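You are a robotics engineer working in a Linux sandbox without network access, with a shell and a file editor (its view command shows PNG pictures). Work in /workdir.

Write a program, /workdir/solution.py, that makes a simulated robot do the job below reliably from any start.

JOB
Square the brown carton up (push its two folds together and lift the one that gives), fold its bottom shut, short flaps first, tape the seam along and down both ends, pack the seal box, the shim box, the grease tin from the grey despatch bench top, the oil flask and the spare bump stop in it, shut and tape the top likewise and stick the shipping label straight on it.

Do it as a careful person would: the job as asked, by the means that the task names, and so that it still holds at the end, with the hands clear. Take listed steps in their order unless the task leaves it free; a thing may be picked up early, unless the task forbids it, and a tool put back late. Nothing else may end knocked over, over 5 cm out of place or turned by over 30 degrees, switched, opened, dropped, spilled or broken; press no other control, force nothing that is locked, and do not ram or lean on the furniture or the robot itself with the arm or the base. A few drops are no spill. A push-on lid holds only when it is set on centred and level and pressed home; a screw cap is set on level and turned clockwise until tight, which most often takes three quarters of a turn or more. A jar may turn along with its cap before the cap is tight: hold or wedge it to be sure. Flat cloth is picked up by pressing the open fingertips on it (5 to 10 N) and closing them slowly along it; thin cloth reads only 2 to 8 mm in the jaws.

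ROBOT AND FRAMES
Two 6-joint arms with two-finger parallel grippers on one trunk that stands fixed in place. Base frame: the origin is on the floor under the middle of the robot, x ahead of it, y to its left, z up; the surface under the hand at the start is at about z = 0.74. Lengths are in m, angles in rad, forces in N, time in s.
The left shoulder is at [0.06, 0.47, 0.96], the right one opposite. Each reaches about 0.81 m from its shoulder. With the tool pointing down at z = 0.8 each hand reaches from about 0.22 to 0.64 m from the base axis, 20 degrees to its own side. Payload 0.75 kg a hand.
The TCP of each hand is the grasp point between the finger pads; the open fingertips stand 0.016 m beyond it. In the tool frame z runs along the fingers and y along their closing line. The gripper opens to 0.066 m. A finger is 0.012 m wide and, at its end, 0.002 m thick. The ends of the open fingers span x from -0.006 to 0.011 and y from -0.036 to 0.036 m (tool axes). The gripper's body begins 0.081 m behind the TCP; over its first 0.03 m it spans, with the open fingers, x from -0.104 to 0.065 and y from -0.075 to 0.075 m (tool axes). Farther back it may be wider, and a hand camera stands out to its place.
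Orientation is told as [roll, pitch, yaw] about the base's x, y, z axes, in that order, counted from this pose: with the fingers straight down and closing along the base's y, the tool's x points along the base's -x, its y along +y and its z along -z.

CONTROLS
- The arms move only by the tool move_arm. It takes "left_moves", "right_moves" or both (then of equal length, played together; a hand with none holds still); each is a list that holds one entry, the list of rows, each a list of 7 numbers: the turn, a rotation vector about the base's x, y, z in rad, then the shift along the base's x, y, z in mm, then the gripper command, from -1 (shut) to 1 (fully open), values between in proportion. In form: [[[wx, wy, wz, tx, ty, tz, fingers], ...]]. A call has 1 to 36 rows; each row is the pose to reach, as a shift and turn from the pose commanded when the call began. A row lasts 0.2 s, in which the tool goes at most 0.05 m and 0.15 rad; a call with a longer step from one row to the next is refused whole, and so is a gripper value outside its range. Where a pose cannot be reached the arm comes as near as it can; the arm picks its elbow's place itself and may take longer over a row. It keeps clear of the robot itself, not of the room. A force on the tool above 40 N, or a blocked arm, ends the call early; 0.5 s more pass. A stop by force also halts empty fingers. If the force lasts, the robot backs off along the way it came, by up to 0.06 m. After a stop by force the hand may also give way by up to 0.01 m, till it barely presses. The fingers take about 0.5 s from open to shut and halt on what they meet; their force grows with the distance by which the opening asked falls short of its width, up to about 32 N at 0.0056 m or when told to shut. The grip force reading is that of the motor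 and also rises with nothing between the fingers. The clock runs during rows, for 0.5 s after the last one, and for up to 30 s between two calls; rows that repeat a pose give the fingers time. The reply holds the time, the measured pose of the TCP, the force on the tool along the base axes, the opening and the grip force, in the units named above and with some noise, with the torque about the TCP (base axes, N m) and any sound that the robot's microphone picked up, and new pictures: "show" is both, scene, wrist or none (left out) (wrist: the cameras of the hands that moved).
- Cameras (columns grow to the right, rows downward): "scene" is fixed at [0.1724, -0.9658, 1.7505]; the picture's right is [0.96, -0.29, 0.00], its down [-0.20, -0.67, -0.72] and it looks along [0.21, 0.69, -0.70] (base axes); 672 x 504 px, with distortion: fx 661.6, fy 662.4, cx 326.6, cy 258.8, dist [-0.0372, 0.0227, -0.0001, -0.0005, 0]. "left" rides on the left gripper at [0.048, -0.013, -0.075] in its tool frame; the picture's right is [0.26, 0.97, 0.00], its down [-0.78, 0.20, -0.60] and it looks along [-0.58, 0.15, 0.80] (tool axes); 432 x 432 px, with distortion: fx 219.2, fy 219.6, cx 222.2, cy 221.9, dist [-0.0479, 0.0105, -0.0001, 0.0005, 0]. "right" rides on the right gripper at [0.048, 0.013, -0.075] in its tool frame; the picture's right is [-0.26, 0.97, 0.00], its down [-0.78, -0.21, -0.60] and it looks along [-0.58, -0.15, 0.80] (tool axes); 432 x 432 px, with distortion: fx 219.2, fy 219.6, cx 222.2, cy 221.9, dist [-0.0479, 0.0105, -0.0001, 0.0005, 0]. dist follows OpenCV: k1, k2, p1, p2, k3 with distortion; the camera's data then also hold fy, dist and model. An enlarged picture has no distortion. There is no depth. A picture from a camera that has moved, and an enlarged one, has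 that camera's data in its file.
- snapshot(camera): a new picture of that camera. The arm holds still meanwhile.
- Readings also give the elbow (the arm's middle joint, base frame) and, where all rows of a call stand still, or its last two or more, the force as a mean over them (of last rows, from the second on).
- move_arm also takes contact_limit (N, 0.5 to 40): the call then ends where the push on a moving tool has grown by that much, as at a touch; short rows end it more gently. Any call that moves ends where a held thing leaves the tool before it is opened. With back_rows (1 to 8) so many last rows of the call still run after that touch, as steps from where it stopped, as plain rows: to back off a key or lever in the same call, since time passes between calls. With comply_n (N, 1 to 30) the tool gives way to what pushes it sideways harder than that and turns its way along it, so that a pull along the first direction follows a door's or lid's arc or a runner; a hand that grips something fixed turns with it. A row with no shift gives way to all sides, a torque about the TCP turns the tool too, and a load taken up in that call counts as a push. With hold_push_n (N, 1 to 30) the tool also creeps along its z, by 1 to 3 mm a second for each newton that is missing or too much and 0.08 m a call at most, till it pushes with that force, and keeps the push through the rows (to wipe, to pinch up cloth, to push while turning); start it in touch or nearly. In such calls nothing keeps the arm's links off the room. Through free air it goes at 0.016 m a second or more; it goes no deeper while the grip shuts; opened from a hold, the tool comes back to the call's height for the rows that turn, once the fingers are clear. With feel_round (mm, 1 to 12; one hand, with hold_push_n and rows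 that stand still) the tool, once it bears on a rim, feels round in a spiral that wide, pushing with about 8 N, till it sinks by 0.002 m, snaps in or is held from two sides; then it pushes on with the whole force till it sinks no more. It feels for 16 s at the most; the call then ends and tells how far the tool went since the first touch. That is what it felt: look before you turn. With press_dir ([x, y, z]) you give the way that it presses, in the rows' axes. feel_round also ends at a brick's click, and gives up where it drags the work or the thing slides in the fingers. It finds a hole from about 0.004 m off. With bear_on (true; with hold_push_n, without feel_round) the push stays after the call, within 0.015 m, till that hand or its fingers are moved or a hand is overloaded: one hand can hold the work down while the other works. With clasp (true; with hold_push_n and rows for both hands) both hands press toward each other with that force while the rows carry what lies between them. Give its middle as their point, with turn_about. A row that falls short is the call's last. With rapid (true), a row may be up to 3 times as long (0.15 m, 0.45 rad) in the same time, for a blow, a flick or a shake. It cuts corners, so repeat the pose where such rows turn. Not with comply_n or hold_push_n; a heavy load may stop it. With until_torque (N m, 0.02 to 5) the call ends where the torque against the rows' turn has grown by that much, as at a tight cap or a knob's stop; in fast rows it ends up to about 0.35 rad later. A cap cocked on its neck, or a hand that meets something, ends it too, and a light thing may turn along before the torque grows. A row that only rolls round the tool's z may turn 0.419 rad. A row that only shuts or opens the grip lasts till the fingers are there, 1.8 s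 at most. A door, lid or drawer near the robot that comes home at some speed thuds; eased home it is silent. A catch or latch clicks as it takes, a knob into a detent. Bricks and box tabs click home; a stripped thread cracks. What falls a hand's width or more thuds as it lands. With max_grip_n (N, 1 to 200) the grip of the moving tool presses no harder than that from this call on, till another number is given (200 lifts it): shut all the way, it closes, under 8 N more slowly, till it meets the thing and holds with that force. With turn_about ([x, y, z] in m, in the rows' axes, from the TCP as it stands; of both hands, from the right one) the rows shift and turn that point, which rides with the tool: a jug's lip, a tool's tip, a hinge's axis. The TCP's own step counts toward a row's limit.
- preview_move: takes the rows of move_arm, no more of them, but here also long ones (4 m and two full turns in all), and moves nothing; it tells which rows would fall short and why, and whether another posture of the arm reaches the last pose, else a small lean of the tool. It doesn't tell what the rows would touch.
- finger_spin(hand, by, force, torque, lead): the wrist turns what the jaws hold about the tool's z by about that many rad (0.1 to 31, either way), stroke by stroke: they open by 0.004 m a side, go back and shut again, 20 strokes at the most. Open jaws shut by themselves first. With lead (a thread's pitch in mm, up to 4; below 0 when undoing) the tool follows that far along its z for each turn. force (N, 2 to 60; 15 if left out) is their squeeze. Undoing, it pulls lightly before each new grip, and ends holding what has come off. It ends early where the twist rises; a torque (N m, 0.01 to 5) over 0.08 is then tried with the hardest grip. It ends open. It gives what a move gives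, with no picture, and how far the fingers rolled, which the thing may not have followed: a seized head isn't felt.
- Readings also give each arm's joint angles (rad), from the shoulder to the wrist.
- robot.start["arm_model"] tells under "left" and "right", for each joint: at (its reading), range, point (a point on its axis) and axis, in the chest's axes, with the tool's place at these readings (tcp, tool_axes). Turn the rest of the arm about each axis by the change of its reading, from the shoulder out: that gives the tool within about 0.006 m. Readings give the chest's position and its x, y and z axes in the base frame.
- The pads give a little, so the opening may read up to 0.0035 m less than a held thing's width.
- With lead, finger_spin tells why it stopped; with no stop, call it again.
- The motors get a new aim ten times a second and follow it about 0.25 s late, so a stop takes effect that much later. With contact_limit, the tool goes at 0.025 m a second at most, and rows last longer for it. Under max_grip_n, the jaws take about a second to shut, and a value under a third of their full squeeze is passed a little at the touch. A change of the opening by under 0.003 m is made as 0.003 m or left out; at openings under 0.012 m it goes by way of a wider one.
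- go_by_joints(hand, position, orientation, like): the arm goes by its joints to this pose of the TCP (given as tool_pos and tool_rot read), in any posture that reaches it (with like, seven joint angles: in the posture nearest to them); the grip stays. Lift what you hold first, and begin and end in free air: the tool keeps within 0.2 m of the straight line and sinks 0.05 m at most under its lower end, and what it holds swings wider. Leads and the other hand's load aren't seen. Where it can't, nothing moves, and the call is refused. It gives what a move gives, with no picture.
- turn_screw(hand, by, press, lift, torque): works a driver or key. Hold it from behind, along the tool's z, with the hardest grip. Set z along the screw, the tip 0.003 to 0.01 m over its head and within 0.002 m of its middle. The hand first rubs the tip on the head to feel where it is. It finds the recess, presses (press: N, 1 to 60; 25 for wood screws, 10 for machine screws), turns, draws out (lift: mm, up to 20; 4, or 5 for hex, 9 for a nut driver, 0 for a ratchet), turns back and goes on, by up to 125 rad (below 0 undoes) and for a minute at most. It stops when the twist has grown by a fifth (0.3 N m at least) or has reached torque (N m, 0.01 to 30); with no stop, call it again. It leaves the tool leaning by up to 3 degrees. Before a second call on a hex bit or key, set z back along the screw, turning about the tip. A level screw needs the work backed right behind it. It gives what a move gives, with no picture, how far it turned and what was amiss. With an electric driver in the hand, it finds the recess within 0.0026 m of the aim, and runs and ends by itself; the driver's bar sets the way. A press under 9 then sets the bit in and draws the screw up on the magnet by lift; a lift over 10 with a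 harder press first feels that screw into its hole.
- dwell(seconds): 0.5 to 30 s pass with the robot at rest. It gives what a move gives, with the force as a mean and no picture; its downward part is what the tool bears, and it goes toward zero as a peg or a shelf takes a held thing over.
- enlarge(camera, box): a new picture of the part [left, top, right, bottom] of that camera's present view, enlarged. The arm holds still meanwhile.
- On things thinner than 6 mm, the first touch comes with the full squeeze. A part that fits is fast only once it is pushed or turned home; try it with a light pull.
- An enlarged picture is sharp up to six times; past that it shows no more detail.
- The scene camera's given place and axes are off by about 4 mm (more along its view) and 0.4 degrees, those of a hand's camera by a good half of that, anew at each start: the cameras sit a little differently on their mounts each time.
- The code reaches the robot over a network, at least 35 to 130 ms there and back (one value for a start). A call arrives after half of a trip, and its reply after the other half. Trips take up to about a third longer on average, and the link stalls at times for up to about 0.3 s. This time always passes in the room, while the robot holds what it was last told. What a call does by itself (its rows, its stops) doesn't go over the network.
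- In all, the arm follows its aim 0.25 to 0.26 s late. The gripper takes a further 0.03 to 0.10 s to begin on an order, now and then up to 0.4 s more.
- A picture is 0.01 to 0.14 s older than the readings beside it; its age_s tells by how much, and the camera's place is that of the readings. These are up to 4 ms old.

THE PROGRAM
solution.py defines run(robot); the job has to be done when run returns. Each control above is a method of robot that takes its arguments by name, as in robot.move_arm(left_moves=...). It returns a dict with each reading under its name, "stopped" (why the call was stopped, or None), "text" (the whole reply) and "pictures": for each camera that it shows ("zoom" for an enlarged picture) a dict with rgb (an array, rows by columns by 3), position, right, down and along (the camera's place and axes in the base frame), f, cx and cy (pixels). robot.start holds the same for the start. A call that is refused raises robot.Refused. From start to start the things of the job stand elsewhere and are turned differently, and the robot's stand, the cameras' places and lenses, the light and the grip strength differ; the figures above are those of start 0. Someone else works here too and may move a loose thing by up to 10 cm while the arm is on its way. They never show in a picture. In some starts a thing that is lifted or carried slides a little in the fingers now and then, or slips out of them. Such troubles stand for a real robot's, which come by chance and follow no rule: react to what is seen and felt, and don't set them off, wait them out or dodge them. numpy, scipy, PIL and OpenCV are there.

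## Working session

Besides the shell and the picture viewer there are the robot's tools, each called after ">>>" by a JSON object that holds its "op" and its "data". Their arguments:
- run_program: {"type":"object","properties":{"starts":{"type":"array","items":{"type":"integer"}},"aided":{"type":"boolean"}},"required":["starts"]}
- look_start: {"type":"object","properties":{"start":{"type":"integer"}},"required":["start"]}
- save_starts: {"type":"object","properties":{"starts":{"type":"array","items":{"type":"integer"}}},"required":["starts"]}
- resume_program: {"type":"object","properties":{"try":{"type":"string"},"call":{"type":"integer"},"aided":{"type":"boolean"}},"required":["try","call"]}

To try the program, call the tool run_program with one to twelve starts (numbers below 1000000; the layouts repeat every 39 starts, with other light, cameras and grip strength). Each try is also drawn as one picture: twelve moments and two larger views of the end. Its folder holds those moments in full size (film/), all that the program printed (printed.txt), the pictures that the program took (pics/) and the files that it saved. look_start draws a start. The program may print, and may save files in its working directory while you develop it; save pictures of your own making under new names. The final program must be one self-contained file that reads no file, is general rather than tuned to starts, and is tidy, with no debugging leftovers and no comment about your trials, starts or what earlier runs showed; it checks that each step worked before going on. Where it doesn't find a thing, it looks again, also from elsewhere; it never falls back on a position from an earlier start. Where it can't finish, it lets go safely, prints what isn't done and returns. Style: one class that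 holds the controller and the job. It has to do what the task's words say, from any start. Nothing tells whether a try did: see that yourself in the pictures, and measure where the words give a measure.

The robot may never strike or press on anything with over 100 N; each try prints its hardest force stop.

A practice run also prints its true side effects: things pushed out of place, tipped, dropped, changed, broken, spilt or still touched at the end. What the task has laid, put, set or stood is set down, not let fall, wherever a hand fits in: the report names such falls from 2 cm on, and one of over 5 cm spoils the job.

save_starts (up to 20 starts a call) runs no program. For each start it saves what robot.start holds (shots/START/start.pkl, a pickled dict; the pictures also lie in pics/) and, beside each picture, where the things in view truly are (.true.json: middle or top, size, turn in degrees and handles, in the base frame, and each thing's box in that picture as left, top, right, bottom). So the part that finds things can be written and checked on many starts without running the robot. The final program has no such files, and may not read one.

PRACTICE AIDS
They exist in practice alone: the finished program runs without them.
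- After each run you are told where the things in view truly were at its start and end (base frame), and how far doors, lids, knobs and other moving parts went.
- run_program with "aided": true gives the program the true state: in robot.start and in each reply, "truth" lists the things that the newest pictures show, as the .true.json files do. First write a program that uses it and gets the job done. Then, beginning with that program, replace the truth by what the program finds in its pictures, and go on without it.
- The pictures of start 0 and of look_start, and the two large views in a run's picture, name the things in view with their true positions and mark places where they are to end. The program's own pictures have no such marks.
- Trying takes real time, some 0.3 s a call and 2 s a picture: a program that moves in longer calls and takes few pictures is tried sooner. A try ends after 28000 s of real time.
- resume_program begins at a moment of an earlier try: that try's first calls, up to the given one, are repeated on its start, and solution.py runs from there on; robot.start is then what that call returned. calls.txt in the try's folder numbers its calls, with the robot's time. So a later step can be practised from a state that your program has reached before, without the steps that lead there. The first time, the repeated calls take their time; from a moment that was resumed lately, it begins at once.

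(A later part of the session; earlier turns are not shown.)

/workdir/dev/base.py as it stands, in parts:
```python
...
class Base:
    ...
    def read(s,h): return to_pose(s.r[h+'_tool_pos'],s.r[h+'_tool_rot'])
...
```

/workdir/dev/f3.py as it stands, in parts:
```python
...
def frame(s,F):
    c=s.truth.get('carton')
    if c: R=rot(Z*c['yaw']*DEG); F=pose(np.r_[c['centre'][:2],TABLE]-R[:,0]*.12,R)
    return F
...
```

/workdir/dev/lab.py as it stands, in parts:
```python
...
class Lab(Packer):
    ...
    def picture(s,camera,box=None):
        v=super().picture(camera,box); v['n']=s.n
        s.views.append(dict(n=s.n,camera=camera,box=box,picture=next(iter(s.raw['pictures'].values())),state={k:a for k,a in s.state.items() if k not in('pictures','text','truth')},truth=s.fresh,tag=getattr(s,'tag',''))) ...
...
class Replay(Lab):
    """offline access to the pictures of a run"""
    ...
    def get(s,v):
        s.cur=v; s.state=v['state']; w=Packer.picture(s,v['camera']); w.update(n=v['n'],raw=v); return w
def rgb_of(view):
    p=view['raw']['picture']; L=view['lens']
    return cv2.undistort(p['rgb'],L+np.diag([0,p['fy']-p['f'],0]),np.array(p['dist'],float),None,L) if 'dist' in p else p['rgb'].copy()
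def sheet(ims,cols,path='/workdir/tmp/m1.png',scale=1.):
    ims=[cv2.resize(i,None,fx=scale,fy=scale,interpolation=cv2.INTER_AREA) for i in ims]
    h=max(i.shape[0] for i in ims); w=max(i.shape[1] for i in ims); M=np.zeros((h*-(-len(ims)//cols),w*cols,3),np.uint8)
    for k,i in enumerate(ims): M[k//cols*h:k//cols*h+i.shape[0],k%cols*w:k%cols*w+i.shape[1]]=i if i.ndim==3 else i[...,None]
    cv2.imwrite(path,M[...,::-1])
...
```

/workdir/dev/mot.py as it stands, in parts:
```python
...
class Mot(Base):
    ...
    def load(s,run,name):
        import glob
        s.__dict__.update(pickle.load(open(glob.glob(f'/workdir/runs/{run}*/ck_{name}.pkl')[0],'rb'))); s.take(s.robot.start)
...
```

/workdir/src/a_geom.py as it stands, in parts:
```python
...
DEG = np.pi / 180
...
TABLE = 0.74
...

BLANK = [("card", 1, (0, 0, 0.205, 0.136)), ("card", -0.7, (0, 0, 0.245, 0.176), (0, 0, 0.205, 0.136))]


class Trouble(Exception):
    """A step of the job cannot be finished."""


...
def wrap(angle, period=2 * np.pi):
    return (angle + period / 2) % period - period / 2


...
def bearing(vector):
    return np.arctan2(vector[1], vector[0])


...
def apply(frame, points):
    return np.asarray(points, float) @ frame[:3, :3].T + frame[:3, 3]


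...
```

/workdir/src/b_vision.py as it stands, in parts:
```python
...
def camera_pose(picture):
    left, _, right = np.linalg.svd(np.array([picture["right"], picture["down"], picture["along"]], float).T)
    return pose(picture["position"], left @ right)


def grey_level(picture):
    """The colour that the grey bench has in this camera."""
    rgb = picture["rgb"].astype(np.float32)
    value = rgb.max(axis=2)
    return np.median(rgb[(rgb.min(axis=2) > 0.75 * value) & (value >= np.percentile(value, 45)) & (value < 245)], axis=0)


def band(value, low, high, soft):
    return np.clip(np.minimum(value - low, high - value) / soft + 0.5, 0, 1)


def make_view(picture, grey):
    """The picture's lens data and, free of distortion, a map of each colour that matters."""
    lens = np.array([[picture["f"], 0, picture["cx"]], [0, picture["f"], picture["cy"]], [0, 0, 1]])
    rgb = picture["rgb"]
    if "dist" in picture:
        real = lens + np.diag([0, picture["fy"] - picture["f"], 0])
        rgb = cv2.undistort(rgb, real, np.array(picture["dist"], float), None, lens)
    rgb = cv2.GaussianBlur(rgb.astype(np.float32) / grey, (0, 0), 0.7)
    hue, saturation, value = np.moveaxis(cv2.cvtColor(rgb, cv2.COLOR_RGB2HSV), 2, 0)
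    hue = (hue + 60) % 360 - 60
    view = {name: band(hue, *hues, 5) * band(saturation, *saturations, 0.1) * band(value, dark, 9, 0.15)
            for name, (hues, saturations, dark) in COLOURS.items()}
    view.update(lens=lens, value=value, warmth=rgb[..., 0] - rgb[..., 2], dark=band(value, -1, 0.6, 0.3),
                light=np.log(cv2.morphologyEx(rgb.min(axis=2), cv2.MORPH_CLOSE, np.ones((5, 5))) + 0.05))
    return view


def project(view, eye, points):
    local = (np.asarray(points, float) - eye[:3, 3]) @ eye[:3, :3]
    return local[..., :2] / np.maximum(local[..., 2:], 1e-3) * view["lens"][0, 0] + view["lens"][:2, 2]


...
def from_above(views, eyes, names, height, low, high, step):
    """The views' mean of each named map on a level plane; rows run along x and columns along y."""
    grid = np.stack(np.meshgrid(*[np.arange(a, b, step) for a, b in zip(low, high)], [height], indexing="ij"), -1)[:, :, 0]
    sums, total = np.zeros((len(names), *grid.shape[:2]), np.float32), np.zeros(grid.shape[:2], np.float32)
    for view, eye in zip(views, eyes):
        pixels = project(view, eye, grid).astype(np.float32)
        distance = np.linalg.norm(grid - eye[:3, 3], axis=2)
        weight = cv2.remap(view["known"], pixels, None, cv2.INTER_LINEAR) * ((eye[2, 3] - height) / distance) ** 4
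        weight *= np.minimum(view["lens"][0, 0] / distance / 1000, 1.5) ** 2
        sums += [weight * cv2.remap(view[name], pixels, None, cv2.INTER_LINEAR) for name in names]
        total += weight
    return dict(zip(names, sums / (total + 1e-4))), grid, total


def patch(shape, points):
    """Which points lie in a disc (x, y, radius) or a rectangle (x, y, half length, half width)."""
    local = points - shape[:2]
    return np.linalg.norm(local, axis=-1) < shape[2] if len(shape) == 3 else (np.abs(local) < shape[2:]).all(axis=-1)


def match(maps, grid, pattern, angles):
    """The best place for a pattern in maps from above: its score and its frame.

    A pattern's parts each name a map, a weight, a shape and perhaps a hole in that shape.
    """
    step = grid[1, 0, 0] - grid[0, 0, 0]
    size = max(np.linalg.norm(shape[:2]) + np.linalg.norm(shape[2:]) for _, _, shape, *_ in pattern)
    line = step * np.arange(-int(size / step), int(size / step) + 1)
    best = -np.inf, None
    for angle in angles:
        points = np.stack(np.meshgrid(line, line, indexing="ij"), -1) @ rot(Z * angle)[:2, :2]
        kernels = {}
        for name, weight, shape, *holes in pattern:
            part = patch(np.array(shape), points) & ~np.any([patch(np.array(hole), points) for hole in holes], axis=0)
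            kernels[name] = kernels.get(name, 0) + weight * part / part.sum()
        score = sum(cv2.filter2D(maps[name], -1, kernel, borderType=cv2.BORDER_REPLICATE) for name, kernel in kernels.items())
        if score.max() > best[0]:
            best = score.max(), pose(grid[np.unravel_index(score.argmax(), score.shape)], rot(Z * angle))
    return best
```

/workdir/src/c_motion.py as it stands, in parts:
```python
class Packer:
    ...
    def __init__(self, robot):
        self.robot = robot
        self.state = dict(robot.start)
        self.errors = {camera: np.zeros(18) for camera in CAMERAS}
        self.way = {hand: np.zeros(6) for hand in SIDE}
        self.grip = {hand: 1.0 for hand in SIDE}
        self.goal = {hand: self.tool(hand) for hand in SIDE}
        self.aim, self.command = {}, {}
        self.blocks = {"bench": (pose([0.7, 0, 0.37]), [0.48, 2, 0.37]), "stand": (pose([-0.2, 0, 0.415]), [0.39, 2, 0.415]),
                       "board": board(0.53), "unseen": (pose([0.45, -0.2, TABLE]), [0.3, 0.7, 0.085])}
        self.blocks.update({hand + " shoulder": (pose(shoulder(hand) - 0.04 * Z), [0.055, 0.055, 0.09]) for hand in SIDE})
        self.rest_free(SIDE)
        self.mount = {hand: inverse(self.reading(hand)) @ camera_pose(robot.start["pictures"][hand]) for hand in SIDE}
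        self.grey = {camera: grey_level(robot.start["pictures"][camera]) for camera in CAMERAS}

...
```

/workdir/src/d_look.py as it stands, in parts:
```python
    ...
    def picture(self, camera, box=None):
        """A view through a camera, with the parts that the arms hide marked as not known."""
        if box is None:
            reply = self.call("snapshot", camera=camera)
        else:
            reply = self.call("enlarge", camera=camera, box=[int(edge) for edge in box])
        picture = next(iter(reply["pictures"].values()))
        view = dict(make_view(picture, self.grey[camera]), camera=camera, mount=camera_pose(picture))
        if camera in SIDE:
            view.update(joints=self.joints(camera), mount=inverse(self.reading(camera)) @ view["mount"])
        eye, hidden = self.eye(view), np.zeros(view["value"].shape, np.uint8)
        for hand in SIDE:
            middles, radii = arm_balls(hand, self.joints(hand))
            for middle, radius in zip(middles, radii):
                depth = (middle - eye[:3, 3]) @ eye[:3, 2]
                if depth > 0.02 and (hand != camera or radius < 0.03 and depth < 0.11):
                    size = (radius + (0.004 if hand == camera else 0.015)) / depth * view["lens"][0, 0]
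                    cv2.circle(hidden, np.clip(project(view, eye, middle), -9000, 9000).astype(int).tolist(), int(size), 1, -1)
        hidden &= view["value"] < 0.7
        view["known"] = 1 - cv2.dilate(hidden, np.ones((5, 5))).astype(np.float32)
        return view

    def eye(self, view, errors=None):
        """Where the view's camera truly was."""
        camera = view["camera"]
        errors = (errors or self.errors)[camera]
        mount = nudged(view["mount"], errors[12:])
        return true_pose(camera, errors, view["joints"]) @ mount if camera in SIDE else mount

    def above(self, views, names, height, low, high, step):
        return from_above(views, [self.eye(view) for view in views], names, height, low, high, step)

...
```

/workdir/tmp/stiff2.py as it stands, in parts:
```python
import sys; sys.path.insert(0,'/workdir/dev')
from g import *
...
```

```bash
cd /workdir; python3 - <<'E'
p='src/b_vision.py'; s=open(p).read()
a=s.index('def grey_level'); b=s.index('def band(')
s=s[:a]+'''def straighten(picture):
    """The picture's lens matrix and its colours, free of distortion."""
    lens = np.array([[picture["f"], 0, picture["cx"]], [0, picture["f"], picture["cy"]], [0, 0, 1]])
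    rgb = picture["rgb"]
    if "dist" in picture:
        real = lens + np.diag([0, picture["fy"] - picture["f"], 0])
        rgb = cv2.undistort(rgb, real, np.array(picture["dist"], float), None, lens)
    return lens, cv2.GaussianBlur(rgb.astype(np.float32), (0, 0), 0.7)


def bench_colour(view, eye, rgb):
    """The colour of the grey bench in this view, or None if too little of it shows."""
    pixels = np.round(project(view, eye, level_grid((0.25, -0.75), (0.53, 0.35), 0.006, TABLE).reshape(-1, 3)))
    columns, rows = pixels[((pixels >= 0) & (pixels < rgb.shape[1::-1])).all(axis=1)].astype(int).T
    colours = rgb[rows, columns]
    colours = colours[(colours.min(axis=1) > np.maximum(0.75 * colours.max(axis=1), 60)) & (colours[:, 2] > 0.95 * colours[:, 0])]
    if len(colours) < 200:
        return None
    return np.median(colours[colours[:, 1] > 0.7 * np.percentile(colours[:, 1], 80)], axis=0)


'''+s[b:]
a=s.index('def make_view'); b=s.index('def project(')
s=s[:a]+'''def colour_maps(rgb):
    """A map of each colour that matters, from a picture in which the bench is 1, 1, 1."""
    hue, saturation, value = np.moveaxis(cv2.cvtColor(rgb, cv2.COLOR_RGB2HSV), 2, 0)
    hue = (hue + 60) % 360 - 60
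    maps = {name: band(hue, *hues, 5) * band(saturation, *saturations, 0.1) * band(value, dark, 9, 0.15)
            for name, (hues, saturations, dark) in COLOURS.items()}
    return dict(maps, value=value, warmth=rgb[..., 0] - rgb[..., 2], dark=band(value, -1, 0.6, 0.3),
                light=np.log(cv2.morphologyEx(rgb.min(axis=2), cv2.MORPH_CLOSE, np.ones((5, 5))) + 0.05))


def level_grid(low, high, step, height):
    """Points on a level plane; rows run along x and columns along y."""
    return np.stack(np.meshgrid(*[np.arange(a, b, step) for a, b in zip(low, high)], [height], indexing="ij"), -1)[:, :, 0]


'''+s[b:]
s=s.replace('''    """The views' mean of each named map on a level plane; rows run along x and columns along y."""
    grid = np.stack(np.meshgrid(*[np.arange(a, b, step) for a, b in zip(low, high)], [height], indexing="ij"), -1)[:, :, 0]
''','''    """The views' mean of each named map on a level plane, the plane's points and how well each is seen."""
    grid = level_grid(low, high, step, height)
''')
open(p,'w').write(s)
p='src/d_look.py'; s=open(p).read()
s=s.replace('''        view = dict(make_view(picture, self.grey[camera]), camera=camera, mount=camera_pose(picture))
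''','''        lens, rgb = straighten(picture)
        view = dict(lens=lens, camera=camera, mount=camera_pose(picture))
''')
s=s.replace('''        eye, hidden = self.eye(view), np.zeros(view["value"].shape, np.uint8)
''','''        eye, hidden = self.eye(view), np.zeros(rgb.shape[:2], np.uint8)
        grey = bench_colour(view, eye, rgb)
        self.grey[camera] = self.grey[camera] if grey is None else grey
        view.update(colour_maps(rgb / self.grey[camera]))
''')
open(p,'w').write(s)
p='src/c_motion.py'; s=open(p).read()
s=s.replace('''{camera: grey_level(robot.start["pictures"][camera]) for camera in CAMERAS}''','''{camera: np.float32([140, 145, 155]) for camera in CAMERAS}''')
open(p,'w').write(s)
p='dev/lab.py'; s=open(p).read()
s=s.replace("w.update(n=v['n'],raw=v)","w.update(n=v['n'],raw=v,tag=v['tag'],level=s.grey[v['camera']])")
open(p,'w').write(s)
E
cat > tmp/t1.py <<'E'
import sys; sys.path.insert(0,'/workdir/dev')
from lab import *
for run in('049_start5','049_start24'):
    s=Replay(run); V=[s.get(v) for v in s.saved]
    maps,grid,t=s.above(V,['card'],TABLE+.007,(.05,-.75),(.8,.25),.005); print(match(maps,grid,BLANK,np.arange(-170,-9,4)*DEG)[0])
ims=[]
for run in sorted(glob.glob('/workdir/runs/04[89]*')):
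    s=Replay(os.path.basename(run))
    if len(s.saved)<5: continue
    V=[s.get(v) for v in s.saved]; V=V[:3]+[v for v in V[17:] if v['tag'] in('survey','')]
    for v in V:
        im=rgb_of(v)/v['level']; v.update(r=np.float32(im[...,0]),g=np.float32(im[...,1]),b=np.float32(im[...,2]))
    maps,grid,t=s.above(V,'rgb',TABLE,(.12,-.85),(.85,.55),.0025)
    im=np.uint8(np.clip(np.dstack([maps[k] for k in 'rgb'])*150,0,255))[::-1,::-1].copy(); cv2.putText(im,run.split('start')[1],(5,20),0,.7,(255,255,0),2)
    for x in(.2,.4,.6): cv2.line(im,(0,int((.85-x)*400)),(12,int((.85-x)*400)),(0,255,255))
    for y in(.4,.2,0,-.2,-.4): cv2.line(im,(int((.55-y)*400),280),(int((.55-y)*400),292),(0,255,255))
    ims.append(im)
sheet(ims,3)
E
python3 tmp/t1.py
```

```text
0.86185384
0.883856
```

View /workdir/tmp/m1.png

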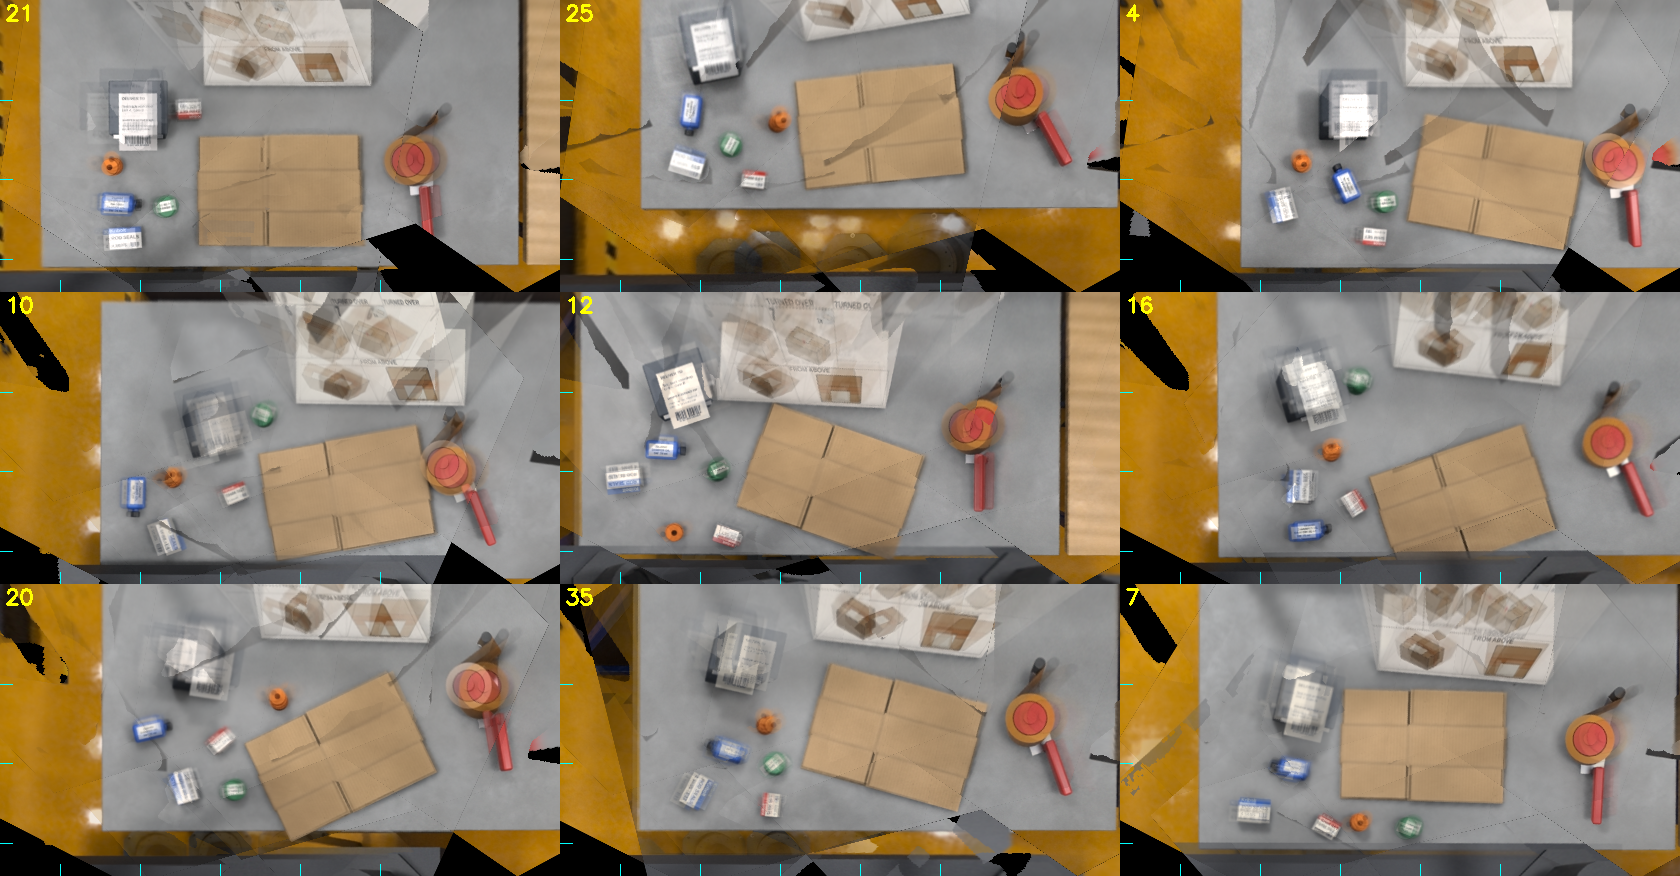

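```bash
cd /workdir; cat > tmp/t1.py <<'E'
import sys; sys.path.insert(0,'/workdir/dev')
from lab import *
ims=[]
ITEMS=('seal box','shim box','grease tin','oil flask','spare bump stop','shipping label')
for run in sorted(glob.glob('/workdir/runs/049*')):
    s=Replay(os.path.basename(run))
    if len(s.saved)<5: continue
    for raw in s.saved:
        if raw['tag'] not in ITEMS: continue
        v=s.get(raw); t=s.truth[raw['tag']]; im=rgb_of(v)/v['level']; v.update(r=np.float32(im[...,0]),g=np.float32(im[...,1]),b=np.float32(im[...,2]))
        c=np.array(t['centre']); w=.07 if 'label' not in raw['tag'] else .11
        maps,grid,_=s.above([v],'rgb',t['foot_top_z'][1],c[:2]-w,c[:2]+w,w/110)
        ims.append(np.uint8(np.clip(np.dstack([maps[k] for k in 'rgb'])*150,0,255))[::-1,::-1][:220,:220])
sheet(ims,6,scale=.9)
E
python3 tmp/t1.py
```

```text
(no output)
```

View /workdir/tmp/m1.png

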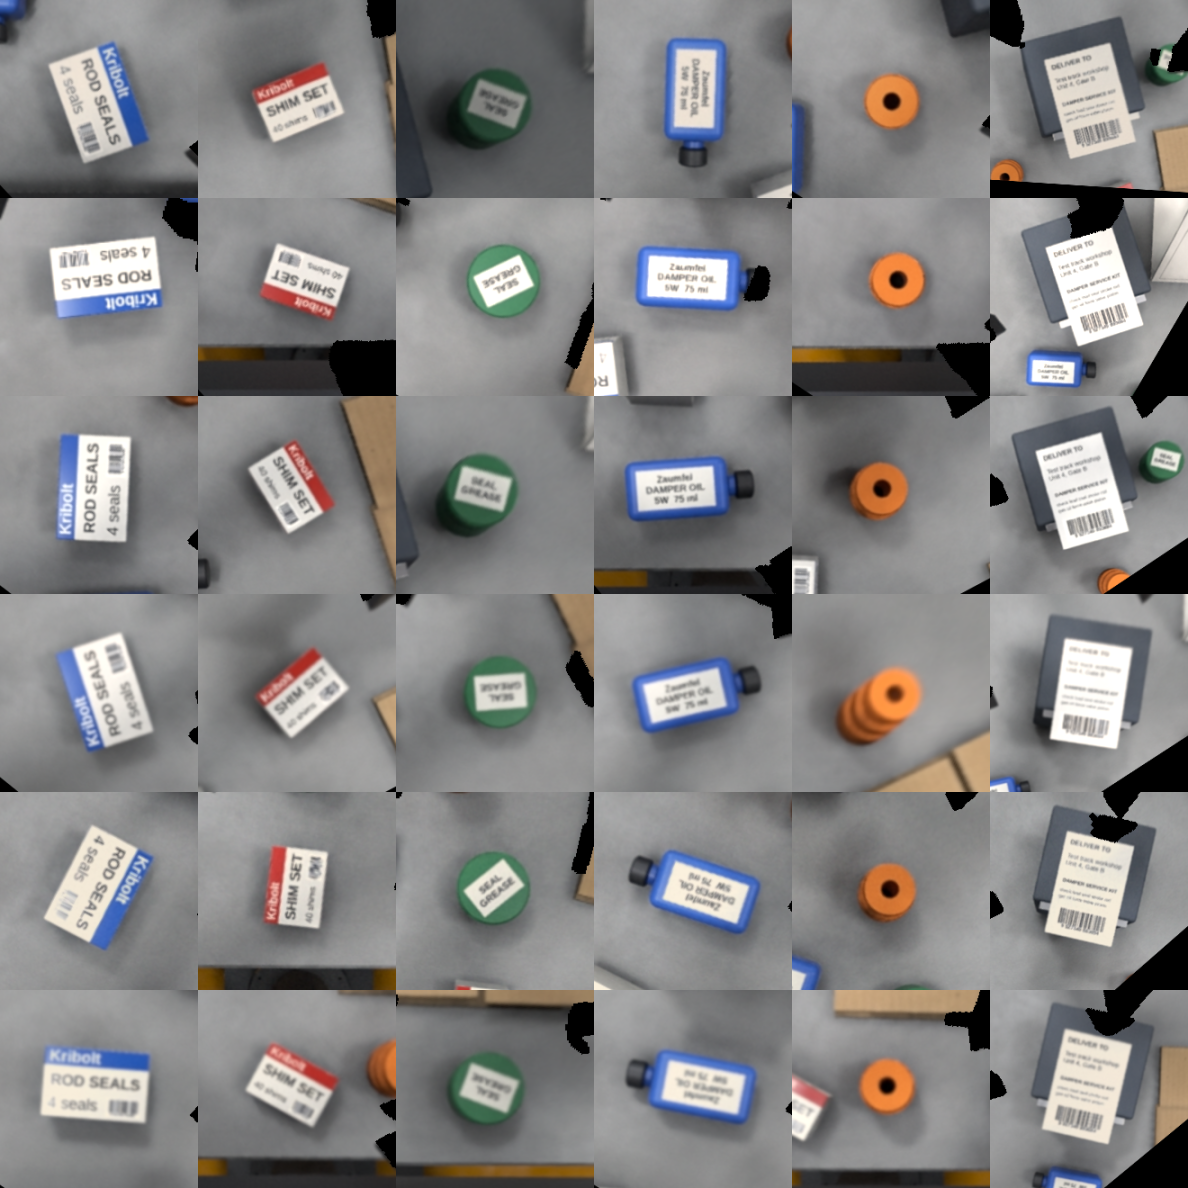

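```bash
cd /workdir; python3 - <<'E'
p='src/a_geom.py'; s=open(p).read()
a=s.index('BLANK = ['); b=s.index('class Trouble')
s=s[:a]+'''# Patterns of things seen from above. A part is a colour map, a weight, a shape and the holes in that shape;
# a shape is a disc (x, y, radius) or a rectangle (x, y, half length, half width).
BLANK = [("card", 1, (0, 0, 0.205, 0.136)), ("card", -0.7, (0, 0, 0.245, 0.176), (0, 0, 0.205, 0.136))]
BOARD = [("light", 3, (0.012, 0, 0.012, 0.2)), ("light", -3, (-0.012, 0, 0.012, 0.2)), ("card", -2, (-0.012, 0, 0.012, 0.2)),
         ("dark", -2, (-0.012, 0, 0.012, 0.2))]


def striped_box(colour, length, width):
    box, stripe = (0, 0, length, width), (0, 0.74 * width, length, 0.26 * width)
    white = 0, -0.26 * width, length, 0.74 * width
    return [(colour, 1, stripe), (colour, -1, (0, 0.74 * width, length + 0.008, 0.26 * width + 0.008), stripe),
            ("light", 1, white), ("light", -1, (0, -0.26 * width - 0.003, length + 0.006, 0.74 * width + 0.003), box)]


# Things on the bench: half length, half width, height and pattern.
THINGS = {
    "seal box": (0.0375, 0.025, 0.032, striped_box("blue", 0.0375, 0.025)),
    "shim box": (0.0275, 0.02, 0.022, striped_box("red", 0.0275, 0.02)),
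    "grease tin": (0.0255, 0.0255, 0.026, [("green", 1, (0, 0, 0.0255), (0, 0, 0.019)), ("green", -0.5, (0, 0, 0.011)),
                                           ("green", -0.5, (0, 0, 0.031), (0, 0, 0.0255))]),
    "oil flask": (0.047, 0.022, 0.03, [("blue", 1, (-0.011, 0, 0.036, 0.022), (-0.011, 0, 0.029, 0.015)),
                                       ("blue", -0.5, (-0.011, 0, 0.028, 0.014)), ("dark", 0.3, (0.04, 0, 0.006, 0.009)),
                                       ("blue", -0.5, (-0.011, 0, 0.042, 0.028), (-0.011, 0, 0.036, 0.022))]),
    "spare bump stop": (0.022, 0.022, 0.04, [("orange", 1, (0, 0, 0.019), (0, 0, 0.007)), ("orange", -0.6, (0, 0, 0.03), (0, 0, 0.022)),
                                             ("light", -0.1, (0, 0, 0.006)), ("light", 0.1, (0, 0, 0.018), (0, 0, 0.007)),
                                             ("dark", 0.3, (0, 0, 0.006)), ("dark", -0.3, (0, 0, 0.018), (0, 0, 0.007))]),
    "label": (0.057, 0.038, 0.075, [("light", 0.7, (0, 0, 0.057, 0.038), (0, 0, 0.05, 0.031)),
                                    ("light", -0.7, (0, 0, 0.064, 0.045), (0, 0, 0.057, 0.038)),
                                    ("dark", 0.4, (0.025, 0, 0.056, 0.058), (0, 0, 0.06, 0.04))]),
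    "tape gun": (0.1535, 0.0625, 0.05, [("red", 0.5, (0.036, 0.01, 0.037)), ("red", -0.4, (0.036, 0.01, 0.05), (0.036, 0.01, 0.038)),
                                        ("red", 0.7, (-0.089, -0.0165, 0.064, 0.0105)),
                                        ("red", -0.7, (-0.093, -0.0165, 0.068, 0.018), (-0.089, -0.0165, 0.064, 0.0105))]),
}
ITEMS = list(THINGS)[:5]


'''+s[b:]
open(p,'w').write(s)
p='src/b_vision.py'; s=open(p).read()
s=s.replace('''    """Which points lie in a disc (x, y, radius) or a rectangle (x, y, half length, half width)."""
''','''    """Which points lie in a disc or a rectangle."""
''').replace('''    """The best place for a pattern in maps from above: its score and its frame.

    A pattern's parts each name a map, a weight, a shape and perhaps a hole in that shape.
    """
''','''    """The best place for a pattern in maps from above: its score and its frame."""
''')
open(p,'w').write(s)
E
cat > tmp/t1.py <<'E'
import sys; sys.path.insert(0,'/workdir/dev')
from lab import *
TN={'label':'shipping label','tape gun':'red tape gun'}
def find(s,V,name,low,high,step,angles,mask=None):
    h,pat=THINGS[name][2:]; maps,grid,t=s.above(V,list({p[0] for p in pat}),TABLE+h,low,high,step)
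    if mask is not None:
        for k in maps: maps[k][np.linalg.norm(grid[...,:2]-mask[:2],axis=2)<THINGS[name][0]+.015]=0
    return match(maps,grid,pat,angles)
for run in sorted(glob.glob('/workdir/runs/04[89]*')):
    s=Replay(os.path.basename(run))
    if len(s.saved)<5: continue
    A=[s.get(v) for v in s.saved]; V=A[:3]+[v for v in A[17:] if v['tag'] in('survey','')]; print(run[-8:]); t0=time.time()
    for name in THINGS:
        t=s.truth.get(TN.get(name,name)); c=np.array(t['centre']); rnd=THINGS[name][0]==THINGS[name][1]
        ang=[0] if rnd else np.arange(0,360,10)*DEG; low,high=((.15,-.35),(.75,.5)) if name!='tape gun' else((.15,-.9),(.75,-.3))
        sc,F=find(s,V,name,low,high,.003,ang); fs,_=find(s,V,name,low,high,.003,ang,c)
        o=f'  {name:16s} {sc:.2f} false {fs:.2f} e{((F[:2,3]-c[:2])*1e3).round(0)} a{wrap(bearing(F[:,0])-t["yaw"]*DEG,np.pi/2)/DEG*(not rnd):.0f}'
        C=[v for v in A if v['tag']==TN.get(name,name) or v['tag']=='gun' and name=='tape gun']
        if C:
            w=THINGS[name][0]+.04; sc,F=find(s,C,name,F[:2,3]-w,F[:2,3]+w,.0012,[0] if rnd else bearing(F[:,0])+np.arange(-12,12.1,1)*DEG)
            o+=f' | {sc:.2f} e{((F[:2,3]-c[:2])*1e3).round(0)} a{wrap(bearing(F[:,0])-t["yaw"]*DEG,np.pi/2)/DEG*(not rnd):.0f}'
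        print(o)
    maps,grid,t=s.above(V,['light','card','dark','grey'],TABLE,(.47,-.65),(.85,.3),.004); sc,F=match(maps,grid,BOARD,np.arange(-15,16,2)*DEG); print('  board',round(sc,2),F[:2,3],round(bearing(F[:,0])/DEG),round(time.time()-t0))
E
python3 tmp/t1.py
```

```text
_start21
  seal box         1.12 false 1.02 e[ 0. -3.] a-3
  shim box         1.28 false 1.03 e[-1. -1.] a-3
  grease tin       0.77 false 0.00 e[ 0. -2.] a-0
  oil flask        0.98 false 0.30 e[-1. -2.] a3
  spare bump stop  1.08 false 0.32 e[-1. -2.] a0
  label            0.55 false 0.47 e[ 0. -2.] a0
  tape gun         0.76 false 0.00 e[3. 3.] a5
  board 0.63 [ 0.634 -0.166] -1 3
_start25
  seal box         1.02 false 1.02 e[-4. -2.] a-3
  shim box         1.30 false 1.01 e[-5.  0.] a-3
  grease tin       0.68 false 0.01 e[-4.  0.] a0
  oil flask        0.89 false 0.30 e[-6. -2.] a-2
  spare bump stop  0.90 false 0.26 e[-4.  0.] a-0
  label            0.65 false 0.49 e[-5. -1.] a-1
  tape gun         0.75 false 0.00 e[-3.  4.] a1
  board 0.75 [ 0.646 -0.65 ] 1 3
8_start4
  seal box         1.26 false 1.26 e[-37. 353.] a-45
  shim box         1.28 false 1.27 e[-2. -1.] a-5
  grease tin       0.63 false 0.01 e[-2. -2.] a-0
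  oil flask        0.90 false 0.30 e[-5. -1.] a6
  spare bump stop  1.15 false 0.26 e[-3. -2.] a-0
  label            0.64 false 0.50 e[-3. -3.] a0
  tape gun         0.76 false 0.00 e[-2. -4.] a-5
  board 0.58 [0.542 0.298] -1 3
_start10
  seal box         1.50 false 1.50 e[382. 256.] a-20 | 0.00 e[305. 179.] a-32
  shim box         1.54 false 1.54 e[267. 430.] a-22 | 0.00 e[200. 363.] a-34
  grease tin       0.65 false 0.03 e[-4. -1.] a0 | 0.84 e[-4. -0.] a0
  oil flask        0.93 false 0.43 e[-5. -1.] a2 | 1.13 e[-4. -0.] a0
  spare bump stop  0.92 false 0.25 e[-4. -2.] a-0 | 1.27 e[-2. -0.] a-0
  label            0.47 false 0.47 e[-231.  236.] a-15 | 0.00 e[-328.  139.] a-27
  tape gun         0.96 false 0.00 e[-2. -3.] a-1 | 1.06 e[-2. -1.] a0
  board 0.53 [0.59  0.298] -1 4
_start12
  seal box         1.12 false 0.89 e[11. -5.] a4 | 1.34 e[13. -6.] a1
  shim box         1.21 false 0.98 e[ 9. -6.] a-1 | 1.40 e[11. -5.] a0
  grease tin       0.55 false 0.04 e[ 9. -2.] a-0 | 0.88 e[11. -6.] a-0
  oil flask        0.83 false 0.30 e[10. -7.] a3 | 0.90 e[13. -6.] a1
  spare bump stop  1.22 false 0.35 e[11. -6.] a0 | 1.40 e[11. -4.] a0
  label            0.50 false 0.47 e[13. -7.] a2 | 0.53 e[11. -7.] a-0
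  tape gun         0.84 false 0.00 e[ 8. -6.] a1 | 0.96 e[ 8. -3.] a0
  board 0.75 [0.598 0.298] -3 4
_start16
  seal box         1.40 false 1.40 e[278. 297.] a3 | 0.00 e[201. 220.] a-9
  shim box         1.58 false 1.58 e[302. 434.] a-31 | 0.00 e[235. 367.] a-43
  grease tin       0.51 false 0.06 e[4. 8.] a0 | 0.83 e[3. 9.] a0
  oil flask        0.98 false 0.36 e[5. 3.] a-4 | 1.13 e[4. 1.] a0
  spare bump stop  0.92 false 0.25 e[3. 6.] a0 | 1.35 e[3. 8.] a0
  label            0.60 false 0.60 e[-298.  182.] a-16 | 0.00 e[-395.   85.] a-28
  tape gun         0.78 false 0.00 e[10.  4.] a-3 | 1.06 e[9. 6.] a0
  board 0.55 [ 0.638 -0.346] -7 4
_start20
  seal box         1.31 false 1.31 e[316. 336.] a-18 | 0.00 e[239. 259.] a-30
  shim box         1.35 false 1.35 e[205. 421.] a-41 | 0.76 e[272. 418.] a-43
  grease tin       0.69 false 0.02 e[-1. -3.] a-0 | 0.88 e[ 1. -4.] a-0
  oil flask        0.79 false 0.30 e[-3. -4.] a-3 | 1.09 e[-0. -5.] a-1
  spare bump stop  0.93 false 0.30 e[-1. -4.] a-0 | 0.89 e[-3. -1.] a-0
  label            0.60 false 0.60 e[-420.  355.] a-21 | 0.00 e[-517.  258.] a-33
  tape gun         0.79 false 0.00 e[ 0. -4.] a1 | 1.07 e[ 2. -4.] a1
  board 0.95 [0.61  0.298] 1 4
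_start35
  seal box         1.04 false 1.04 e[-144.  207.] a7 | 0.00 e[-221.  130.] a-5
  shim box         1.21 false 1.05 e[1. 1.] a-4 | 1.45 e[2. 1.] a-1
  grease tin       0.70 false 0.04 e[0. 1.] a-0 | 0.87 e[2. 0.] a-0
  oil flask        0.82 false 0.32 e[0. 2.] a-2 | 1.09 e[2. 0.] a0
  spare bump stop  0.60 false 0.25 e[0. 1.] a0 | 1.34 e[0. 1.] a0
  label            0.56 false 0.49 e[2. 0.] a2 | 0.53 e[ 2. -1.] a-1
  tape gun         0.79 false 0.00 e[-2.  4.] a0 | 1.08 e[1. 2.] a0
  board 0.7 [ 0.686 -0.306] -7 4
9_start7
  seal box         1.27 false 1.27 e[402. 213.] a-26 | 0.00 e[325. 136.] a-38
  shim box         1.27 false 1.10 e[1. 1.] a-1 | 1.51 e[3. 3.] a-0
  grease tin       0.64 false 0.02 e[0. 4.] a0 | 0.82 e[1. 5.] a0
  oil flask        0.95 false 0.30 e[1. 5.] a1 | 1.06 e[3. 2.] a0
  spare bump stop  1.05 false 0.27 e[1. 5.] a-0 | 1.39 e[1. 2.] a-0
  label            0.48 false 0.36 e[3. 3.] a3 | 0.46 e[2. 2.] a0
  tape gun         0.82 false 0.01 e[-1.  7.] a3 | 1.08 e[-0.  3.] a0
  board 0.63 [ 0.614 -0.31 ] -5 4
```

```bash
cd /workdir; python3 - <<'E'
p='src/b_vision.py'; s=open(p).read()
s=s.replace("np.log(cv2.morphologyEx(rgb.min(axis=2), cv2.MORPH_CLOSE, np.ones((5, 5))) + 0.05))","np.log(np.clip(cv2.morphologyEx(rgb.min(axis=2), cv2.MORPH_CLOSE, np.ones((5, 5))), 0.7, 1.5)))")
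open(p,'w').write(s)
p='src/a_geom.py'; s=open(p).read()
s=s.replace('''("light", 1, white), ("light", -1, (0,''','''("light", 0.7, white), ("light", -0.7, (0,''')
s=s.replace('''[("light", 0.7, (0, 0, 0.057, 0.038), (0, 0, 0.05, 0.031)),
                                    ("light", -0.7, (0''','''[("light", 1, (0, 0, 0.057, 0.038), (0, 0, 0.05, 0.031)),
                                    ("light", -1, (0''')
s=s.replace('''BOARD = [("light", 3, (0.012, 0, 0.012, 0.2)), ("light", -3, (-0.012, 0, 0.012, 0.2)), ("card", -2, (-0.012, 0, 0.012, 0.2)),
         ("dark", -2, (-0.012, 0, 0.012, 0.2))]''','''BOARD = [("light", 4, (0.006, 0, 0.006, 0.21)), ("light", -3, (-0.006, 0, 0.006, 0.21)), ("grey", 2, (-0.006, 0, 0.006, 0.21)),
         ("light", 1, (0.04, 0, 0.04, 0.21))]''')
open(p,'w').write(s)
E
cat > tmp/t1.py <<'E'
import sys; sys.path.insert(0,'/workdir/dev')
from lab import *
TN={'label':'shipping label','tape gun':'red tape gun'}
def find(s,V,name,low,high,step,angles,mask=None):
    h,pat=THINGS[name][2:]; maps,grid,t=s.above(V,list({p[0] for p in pat}),TABLE+h,low,high,step)
    if mask is not None:
        for k in maps: maps[k][np.linalg.norm(grid[...,:2]-mask[:2],axis=2)<THINGS[name][0]+.015]=0
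    return match(maps,grid,pat,angles)
R={n:[] for n in THINGS}
for run in sorted(glob.glob('/workdir/runs/04[89]*')):
    s=Replay(os.path.basename(run))
    if len(s.saved)<5: continue
    A=[s.get(v) for v in s.saved]; V=A[:3]+[v for v in A[17:] if v['tag'] in('survey','')]; off=apply(s.fold,[.12,0,0])[:2]-s.truth['carton']['centre'][:2]
    for name in ('seal box','shim box','label'):
        t=s.truth.get(TN.get(name,name)); c=np.array(t['centre']); rnd=THINGS[name][0]==THINGS[name][1]
        ang=[0] if rnd else np.arange(0,360,10)*DEG; low,high=((.15,-.35),(.75,.5)) if name!='tape gun' else((.15,-.9),(.75,-.3))
        sc,F=find(s,V,name,low,high,.003,ang); fs,_=find(s,V,name,low,high,.003,ang,c)
        o=f'{sc:.2f}/{fs:.2f} e{np.linalg.norm(F[:2,3]-c[:2]-off)*1e3:.0f}'
        C=[v for v in A if v['tag']==TN.get(name,name) or v['tag']=='gun' and name=='tape gun']
        if C:
            w=THINGS[name][0]+.04; sc,F=find(s,C,name,F[:2,3]-w,F[:2,3]+w,.0012,[0] if rnd else bearing(F[:,0])+np.arange(-12,12.1,1)*DEG)
            o+=f' {sc:.2f} e{np.linalg.norm(F[:2,3]-c[:2]-off)*1e3:.0f} a{wrap(bearing(F[:,0])-t["yaw"]*DEG,np.pi/2)/DEG*(not rnd):.0f}'
        R[name].append(o)
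    maps,grid,t=s.above(V,['light','card','dark','grey'],TABLE,(.47,-.65),(.85,.3),.004); sc,F=match(maps,grid,BOARD,np.arange(-15,16,2)*DEG); print(run[-8:],'board',round(sc,2),F[:2,3],round(bearing(F[:,0])/DEG),end=' ')
    maps,grid,t=s.above(V,['card','grey'],TABLE,(.12,-.6),(.6,.6),.004); b=np.maximum(maps['card'],maps['grey'])
    px=b[:,25:200].mean(1); py=b[50:,:].mean(0); ix=np.argmax(np.convolve(px,[1,1,1,-1,-1,-1],'valid'))+3; iy=np.argmin(np.convolve(py,[1,1,1,-1,-1,-1],'valid')[190:])+193; print('edges',grid[ix,0,0].round(3),grid[0,iy,1].round(3))
for n in R: print(n,' | '.join(R[n]))
E
python3 tmp/t1.py
```

```text
_start21 board 2.94 [ 0.634 -0.17 ] -1 edges 0.184 0.452
_start25 board 2.93 [ 0.782 -0.274] 9 edges 0.328 0.348
8_start4 board 2.85 [ 0.634 -0.374] -1 edges 0.184 0.248
_start10 board 2.9 [ 0.566 -0.402] -1 edges 0.18 0.3
_start12 board 2.57 [ 0.57  -0.074] -5 edges 0.192 0.496
_start16 board 2.77 [ 0.638 -0.346] -7 edges 0.2 0.308
_start20 board 2.88 [ 0.706 -0.314] -1 edges 0.232 0.292
_start35 board 2.91 [ 0.69  -0.286] -7 edges 0.236 0.348
9_start7 board 2.62 [ 0.614 -0.314] -5 edges 0.204 0.356
seal box 0.89/0.77 e3 | 0.86/0.86 e123 | 0.94/0.82 e1 | 0.72/0.69 e2 1.22 e2 a-1 | 0.97/0.67 e2 1.16 e4 a1 | 1.08/0.76 e2 1.20 e3 a0 | 0.78/0.70 e3 1.22 e1 a0 | 0.94/0.75 e4 1.11 e3 a0 | 1.06/0.86 e3 1.20 e3 a-1
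shim box 1.07/0.41 e1 | 1.12/0.38 e2 | 1.08/0.41 e2 | 0.95/0.34 e1 1.19 e1 a-1 | 1.06/0.38 e2 1.27 e3 a0 | 1.16/0.38 e2 1.32 e2 a0 | 0.95/0.40 e0 1.25 e1 a-1 | 1.10/0.33 e1 1.29 e2 a-1 | 1.11/0.35 e2 1.30 e3 a-0
grease tin 
oil flask 
spare bump stop 
label 0.58/0.40 e2 | 0.68/0.40 e2 | 0.64/0.38 e2 | 0.48/0.37 e1 0.57 e1 a-0 | 0.55/0.40 e5 0.56 e3 a-0 | 0.61/0.38 e2 0.73 e3 a-0 | 0.61/0.40 e5 0.70 e2 a1 | 0.63/0.41 e3 0.64 e4 a-1 | 0.57/0.36 e3 0.60 e2 a0
tape gun 
```

```bash
cd /workdir; cat > tmp/t1.py <<'E'
import sys; sys.path.insert(0,'/workdir/dev')
from lab import *
ims=[]
for k in(5,0,10,4,16,24):
    p=pickle.load(open(f'/workdir/shots/{k}/start.pkl','rb'))['pictures']['scene']; L,rgb=straighten(p); v=dict(lens=L); eye=camera_pose(p)
    g=level_grid((-.1,-.85),(.45,.85),.002,.83); u=project(v,eye,g).astype(np.float32); im=np.uint8(np.clip(cv2.remap(rgb,u,None,1)*1.5,0,255))[::-1,::-1].copy()
    for y in(-.7,-.6,-.5,.5,.6,.7): cv2.line(im,(int((.85-y)*500),100),(int((.85-y)*500),200),(0,255,255))
    cv2.line(im,(0,125),(850,125),(255,0,255)); ims.append(im)
sheet(ims,2)
E
python3 tmp/t1.py; grep -h -E "slip|tape gun" runs/042*/log.txt | cut -c1-220 | head -8;  grep -h -E "slip" runs/04[0-4]*/log.txt | cut -c1-200 | sed -n '1~12p' | head; cat dev/f8.py dev/f12.py dev/f13.py dev/f14.py
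```

```text
[127 167] [  0.14   0.   -90.  ] est [ 0.139 -0.002  0.   ] roller [0.138 0.002 0.   ] slip [ 0. -0.  1. -4.  0.  0.] L [ 0.336 -0.084  0.944] e[ 2. -8. 30.] F[-2  6 17] o0.0661 R [ 0.5   -0.183  1.063] e[-2. -0.  0.] F[
[129 170] [  0.136   0.    -90.     -4.   ] est [0.132 0.001 0.001] roller [ 0.137  0.002 -0.   ] slip [-0. -0.  1. -1.  0. -2.] L [ 0.336 -0.084  0.944] e[ 2. -8. 30.] F[-1  4 16] o0.0661 R [ 0.493 -0.175  1.064] e[ 11.
[131 171] [  0.136   0.    -90.     -5.   ] est [0.128 0.002 0.001] roller [ 0.137  0.002 -0.   ] slip [ 0.  0.  1.  0.  0. -3.] L [ 0.336 -0.084  0.944] e[ 2. -8. 30.] F[-3  5 16] o0.0661 R [ 0.49  -0.172  1.064] e[ 13.
[133 172] [  0.136   0.    -90.     -6.   ] est [0.124 0.004 0.001] roller [ 0.136  0.003 -0.001] slip [-0.  1.  0. -0.  0. -4.] L [ 0.336 -0.084  0.944] e[ 2. -8. 30.] F[-3  4 17] o0.0661 R [ 0.489 -0.169  1.064] e[ 16.
[135 173] [  0.136   0.    -90.     -7.   ] est [0.117 0.005 0.001] roller [ 0.137  0.006 -0.002] slip [-1.  1.  1. -1.  0. -6.] L [ 0.336 -0.084  0.944] e[ 2. -8. 30.] F[ 0  5 16] o0.0661 R [ 0.485 -0.165  1.064] e[ 17.
[137 174] [  0.136   0.    -90.     -8.   ] est [0.102 0.008 0.002] roller [ 0.123  0.008 -0.002] slip [-1.  1.  1. -1.  0. -7.] L [ 0.336 -0.084  0.944] e[ 2. -8. 30.] F[-2  3 18] o0.0661 R [ 0.478 -0.157  1.064] e[ 14.
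[139 180] [  0.04    0.066 -80.     -1.     -9.   ] est [ 0.074 -0.006  0.06 ] roller [ 0.094 -0.006  0.06 ] slip [-2.  1.  1. -2.  1. -6.] L [ 0.337 -0.084  0.944] e[ 3. -9. 30.] F[-1  2 16] o0.0661 R [ 0.408 -0.12   1.
[146 195] [ -0.1     0.066 -35.     -1.     -8.   ] est [-0.109 -0.001  0.058] roller [-0.101 -0.003  0.066] slip [-0.  1.  1. -2.  1. -4.] L [ 0.376 -0.01   0.942] e[ 1. -0. 21.] F[-4 10 22] o0.0661 R [0.162 0.054 1.071
[146 188] [ -0.04    0.055 -62.   ] roller [-0.036  0.001  0.066] slip [ 1.  0.  1. -2.  1. -1.] L [ 0.398 -0.03   0.957] e[ 3. -6. 29.] F[-2  3 23] o0.0651 R [ 0.279 -0.026  1.119] e[-1.  0.  8.] F[ 
[131 171] [  0.102   0.    -90.   ] est [ 0.133 -0.005  0.001] roller [ 0.138 -0.005  0.001] slip [ 0.  0.  1. -1.  0. -1.] L [ 0.336 -0.084  0.944] e[ 2. -8. 30.] F[-1  4 17] o0.0661 R [ 0.482 -0.175
[133 172] [  0.136   0.    -90.     -6.   ] est [0.124 0.004 0.001] roller [ 0.136  0.003 -0.001] slip [-0.  1.  0. -0.  0. -4.] L [ 0.336 -0.084  0.944] e[ 2. -8. 30.] F[-3  4 17] o0.0661 R [ 0.489 -
[162 204] [ -0.155   0.066 -35.     -1.     -7.   ] est [-0.165 -0.     0.058] roller [-0.156 -0.003  0.065] slip [-1.  1.  0. -2.  1. -4.] L [ 0.376 -0.01   0.942] e[ 2. -0. 21.] F[-4 10 20] o0.0661 
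from g import *
def run(robot):
    s=G(robot,resume=('030','shorts'))
    s.K=s.short_flaps(s.K,begin=70); s.ck('shorts')
    s.K=s.long_flaps(s.K); s.ck('longs')
    s.take_gun(pose([0.399,-0.498,0.74],rot(Z*5*DEG))); s.gun_obs('lifted')
    s.swing(right=s.gun(s.K,.17,.12,-85)); s.gun_obs('up',True); s.look('',['left','right']); s.ck('gun')
from g import *
def run(robot):
    s=G(robot,resume=('037','half')); K=s.K
    def go(*A):
        for a in A:
            s.move(right=s.gun(K,*a),speed=.04); s.gun_obs(str(np.round(a,3)),r=.06)
    go((-.04,.055,-62)); go(*np.linspace((-.04,.055,-62),(-.115,.055,-40),10)[1:])
from g import *
def run(robot):
    s=G(robot,resume=('042','back')); K=s.K=s.upright('',s.K)
    s.blocks['carton']=(K@pose([0,0,-.04]),[.125,.09,.096]); s.blocks['feeder']=(pose([.551,.195,.777]),[.06,.06,.038]); s.blocks['board']=(pose([.729,-.17,.873]),[.1,.21,.133])
    L=np.array([.49,.195,.815])
    s.travel(left=s.view('left',L+[-.13,.0,.10],L,-Z)); s.look('',['left']); s.picture('left',[110,110,330,330])
    for k,v in s.truth.items():
        if 'label' in k: s.p(v)
    s.move(left=s.view('left',L+[-.11,-.05,.055],L,-Z)); s.picture('left',[110,110,330,330]); s.p(s.clearance('left',s.aim['left']))
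    s.ck('label')
from g import *
def run(robot):
    s=G(robot,resume=('045','label')); K=s.K
    def obs(t):
        s.truth={}; s.zoom(apply(s.tool('left'),[0,0,.04]),.11); s.picture('left'); s.st(t,s.truth.get('shipping label'),hands=['left'])
    T=tip_pose([.484,.195,.815],slope(X,20*DEG),Y)
    s.p([room('left',[tip_pose([.484,.195,.815],slope(X,20*DEG),k*Y)]) for k in(1,-1)],joints_for('left',T))
    s.travel(left=shifted(T,-X*.04),grip={'left':-.3}); s.settle('left'); s.move(left=T,speed=.05,free=['left']); s.settle('left'); obs('at')
    s.move(grip={'left':-1},rest=5); obs('shut')
    s.move(left=shifted(T,[-.01,0,.02]),speed=.04); obs('pull')
    s.move(left=shifted(T,[-.03,0,.08]),speed=.05); obs('up')
    s.move(left=shifted(T,[-.05,0,.18]),free=['left']); obs('up'); s.ck('label')
```

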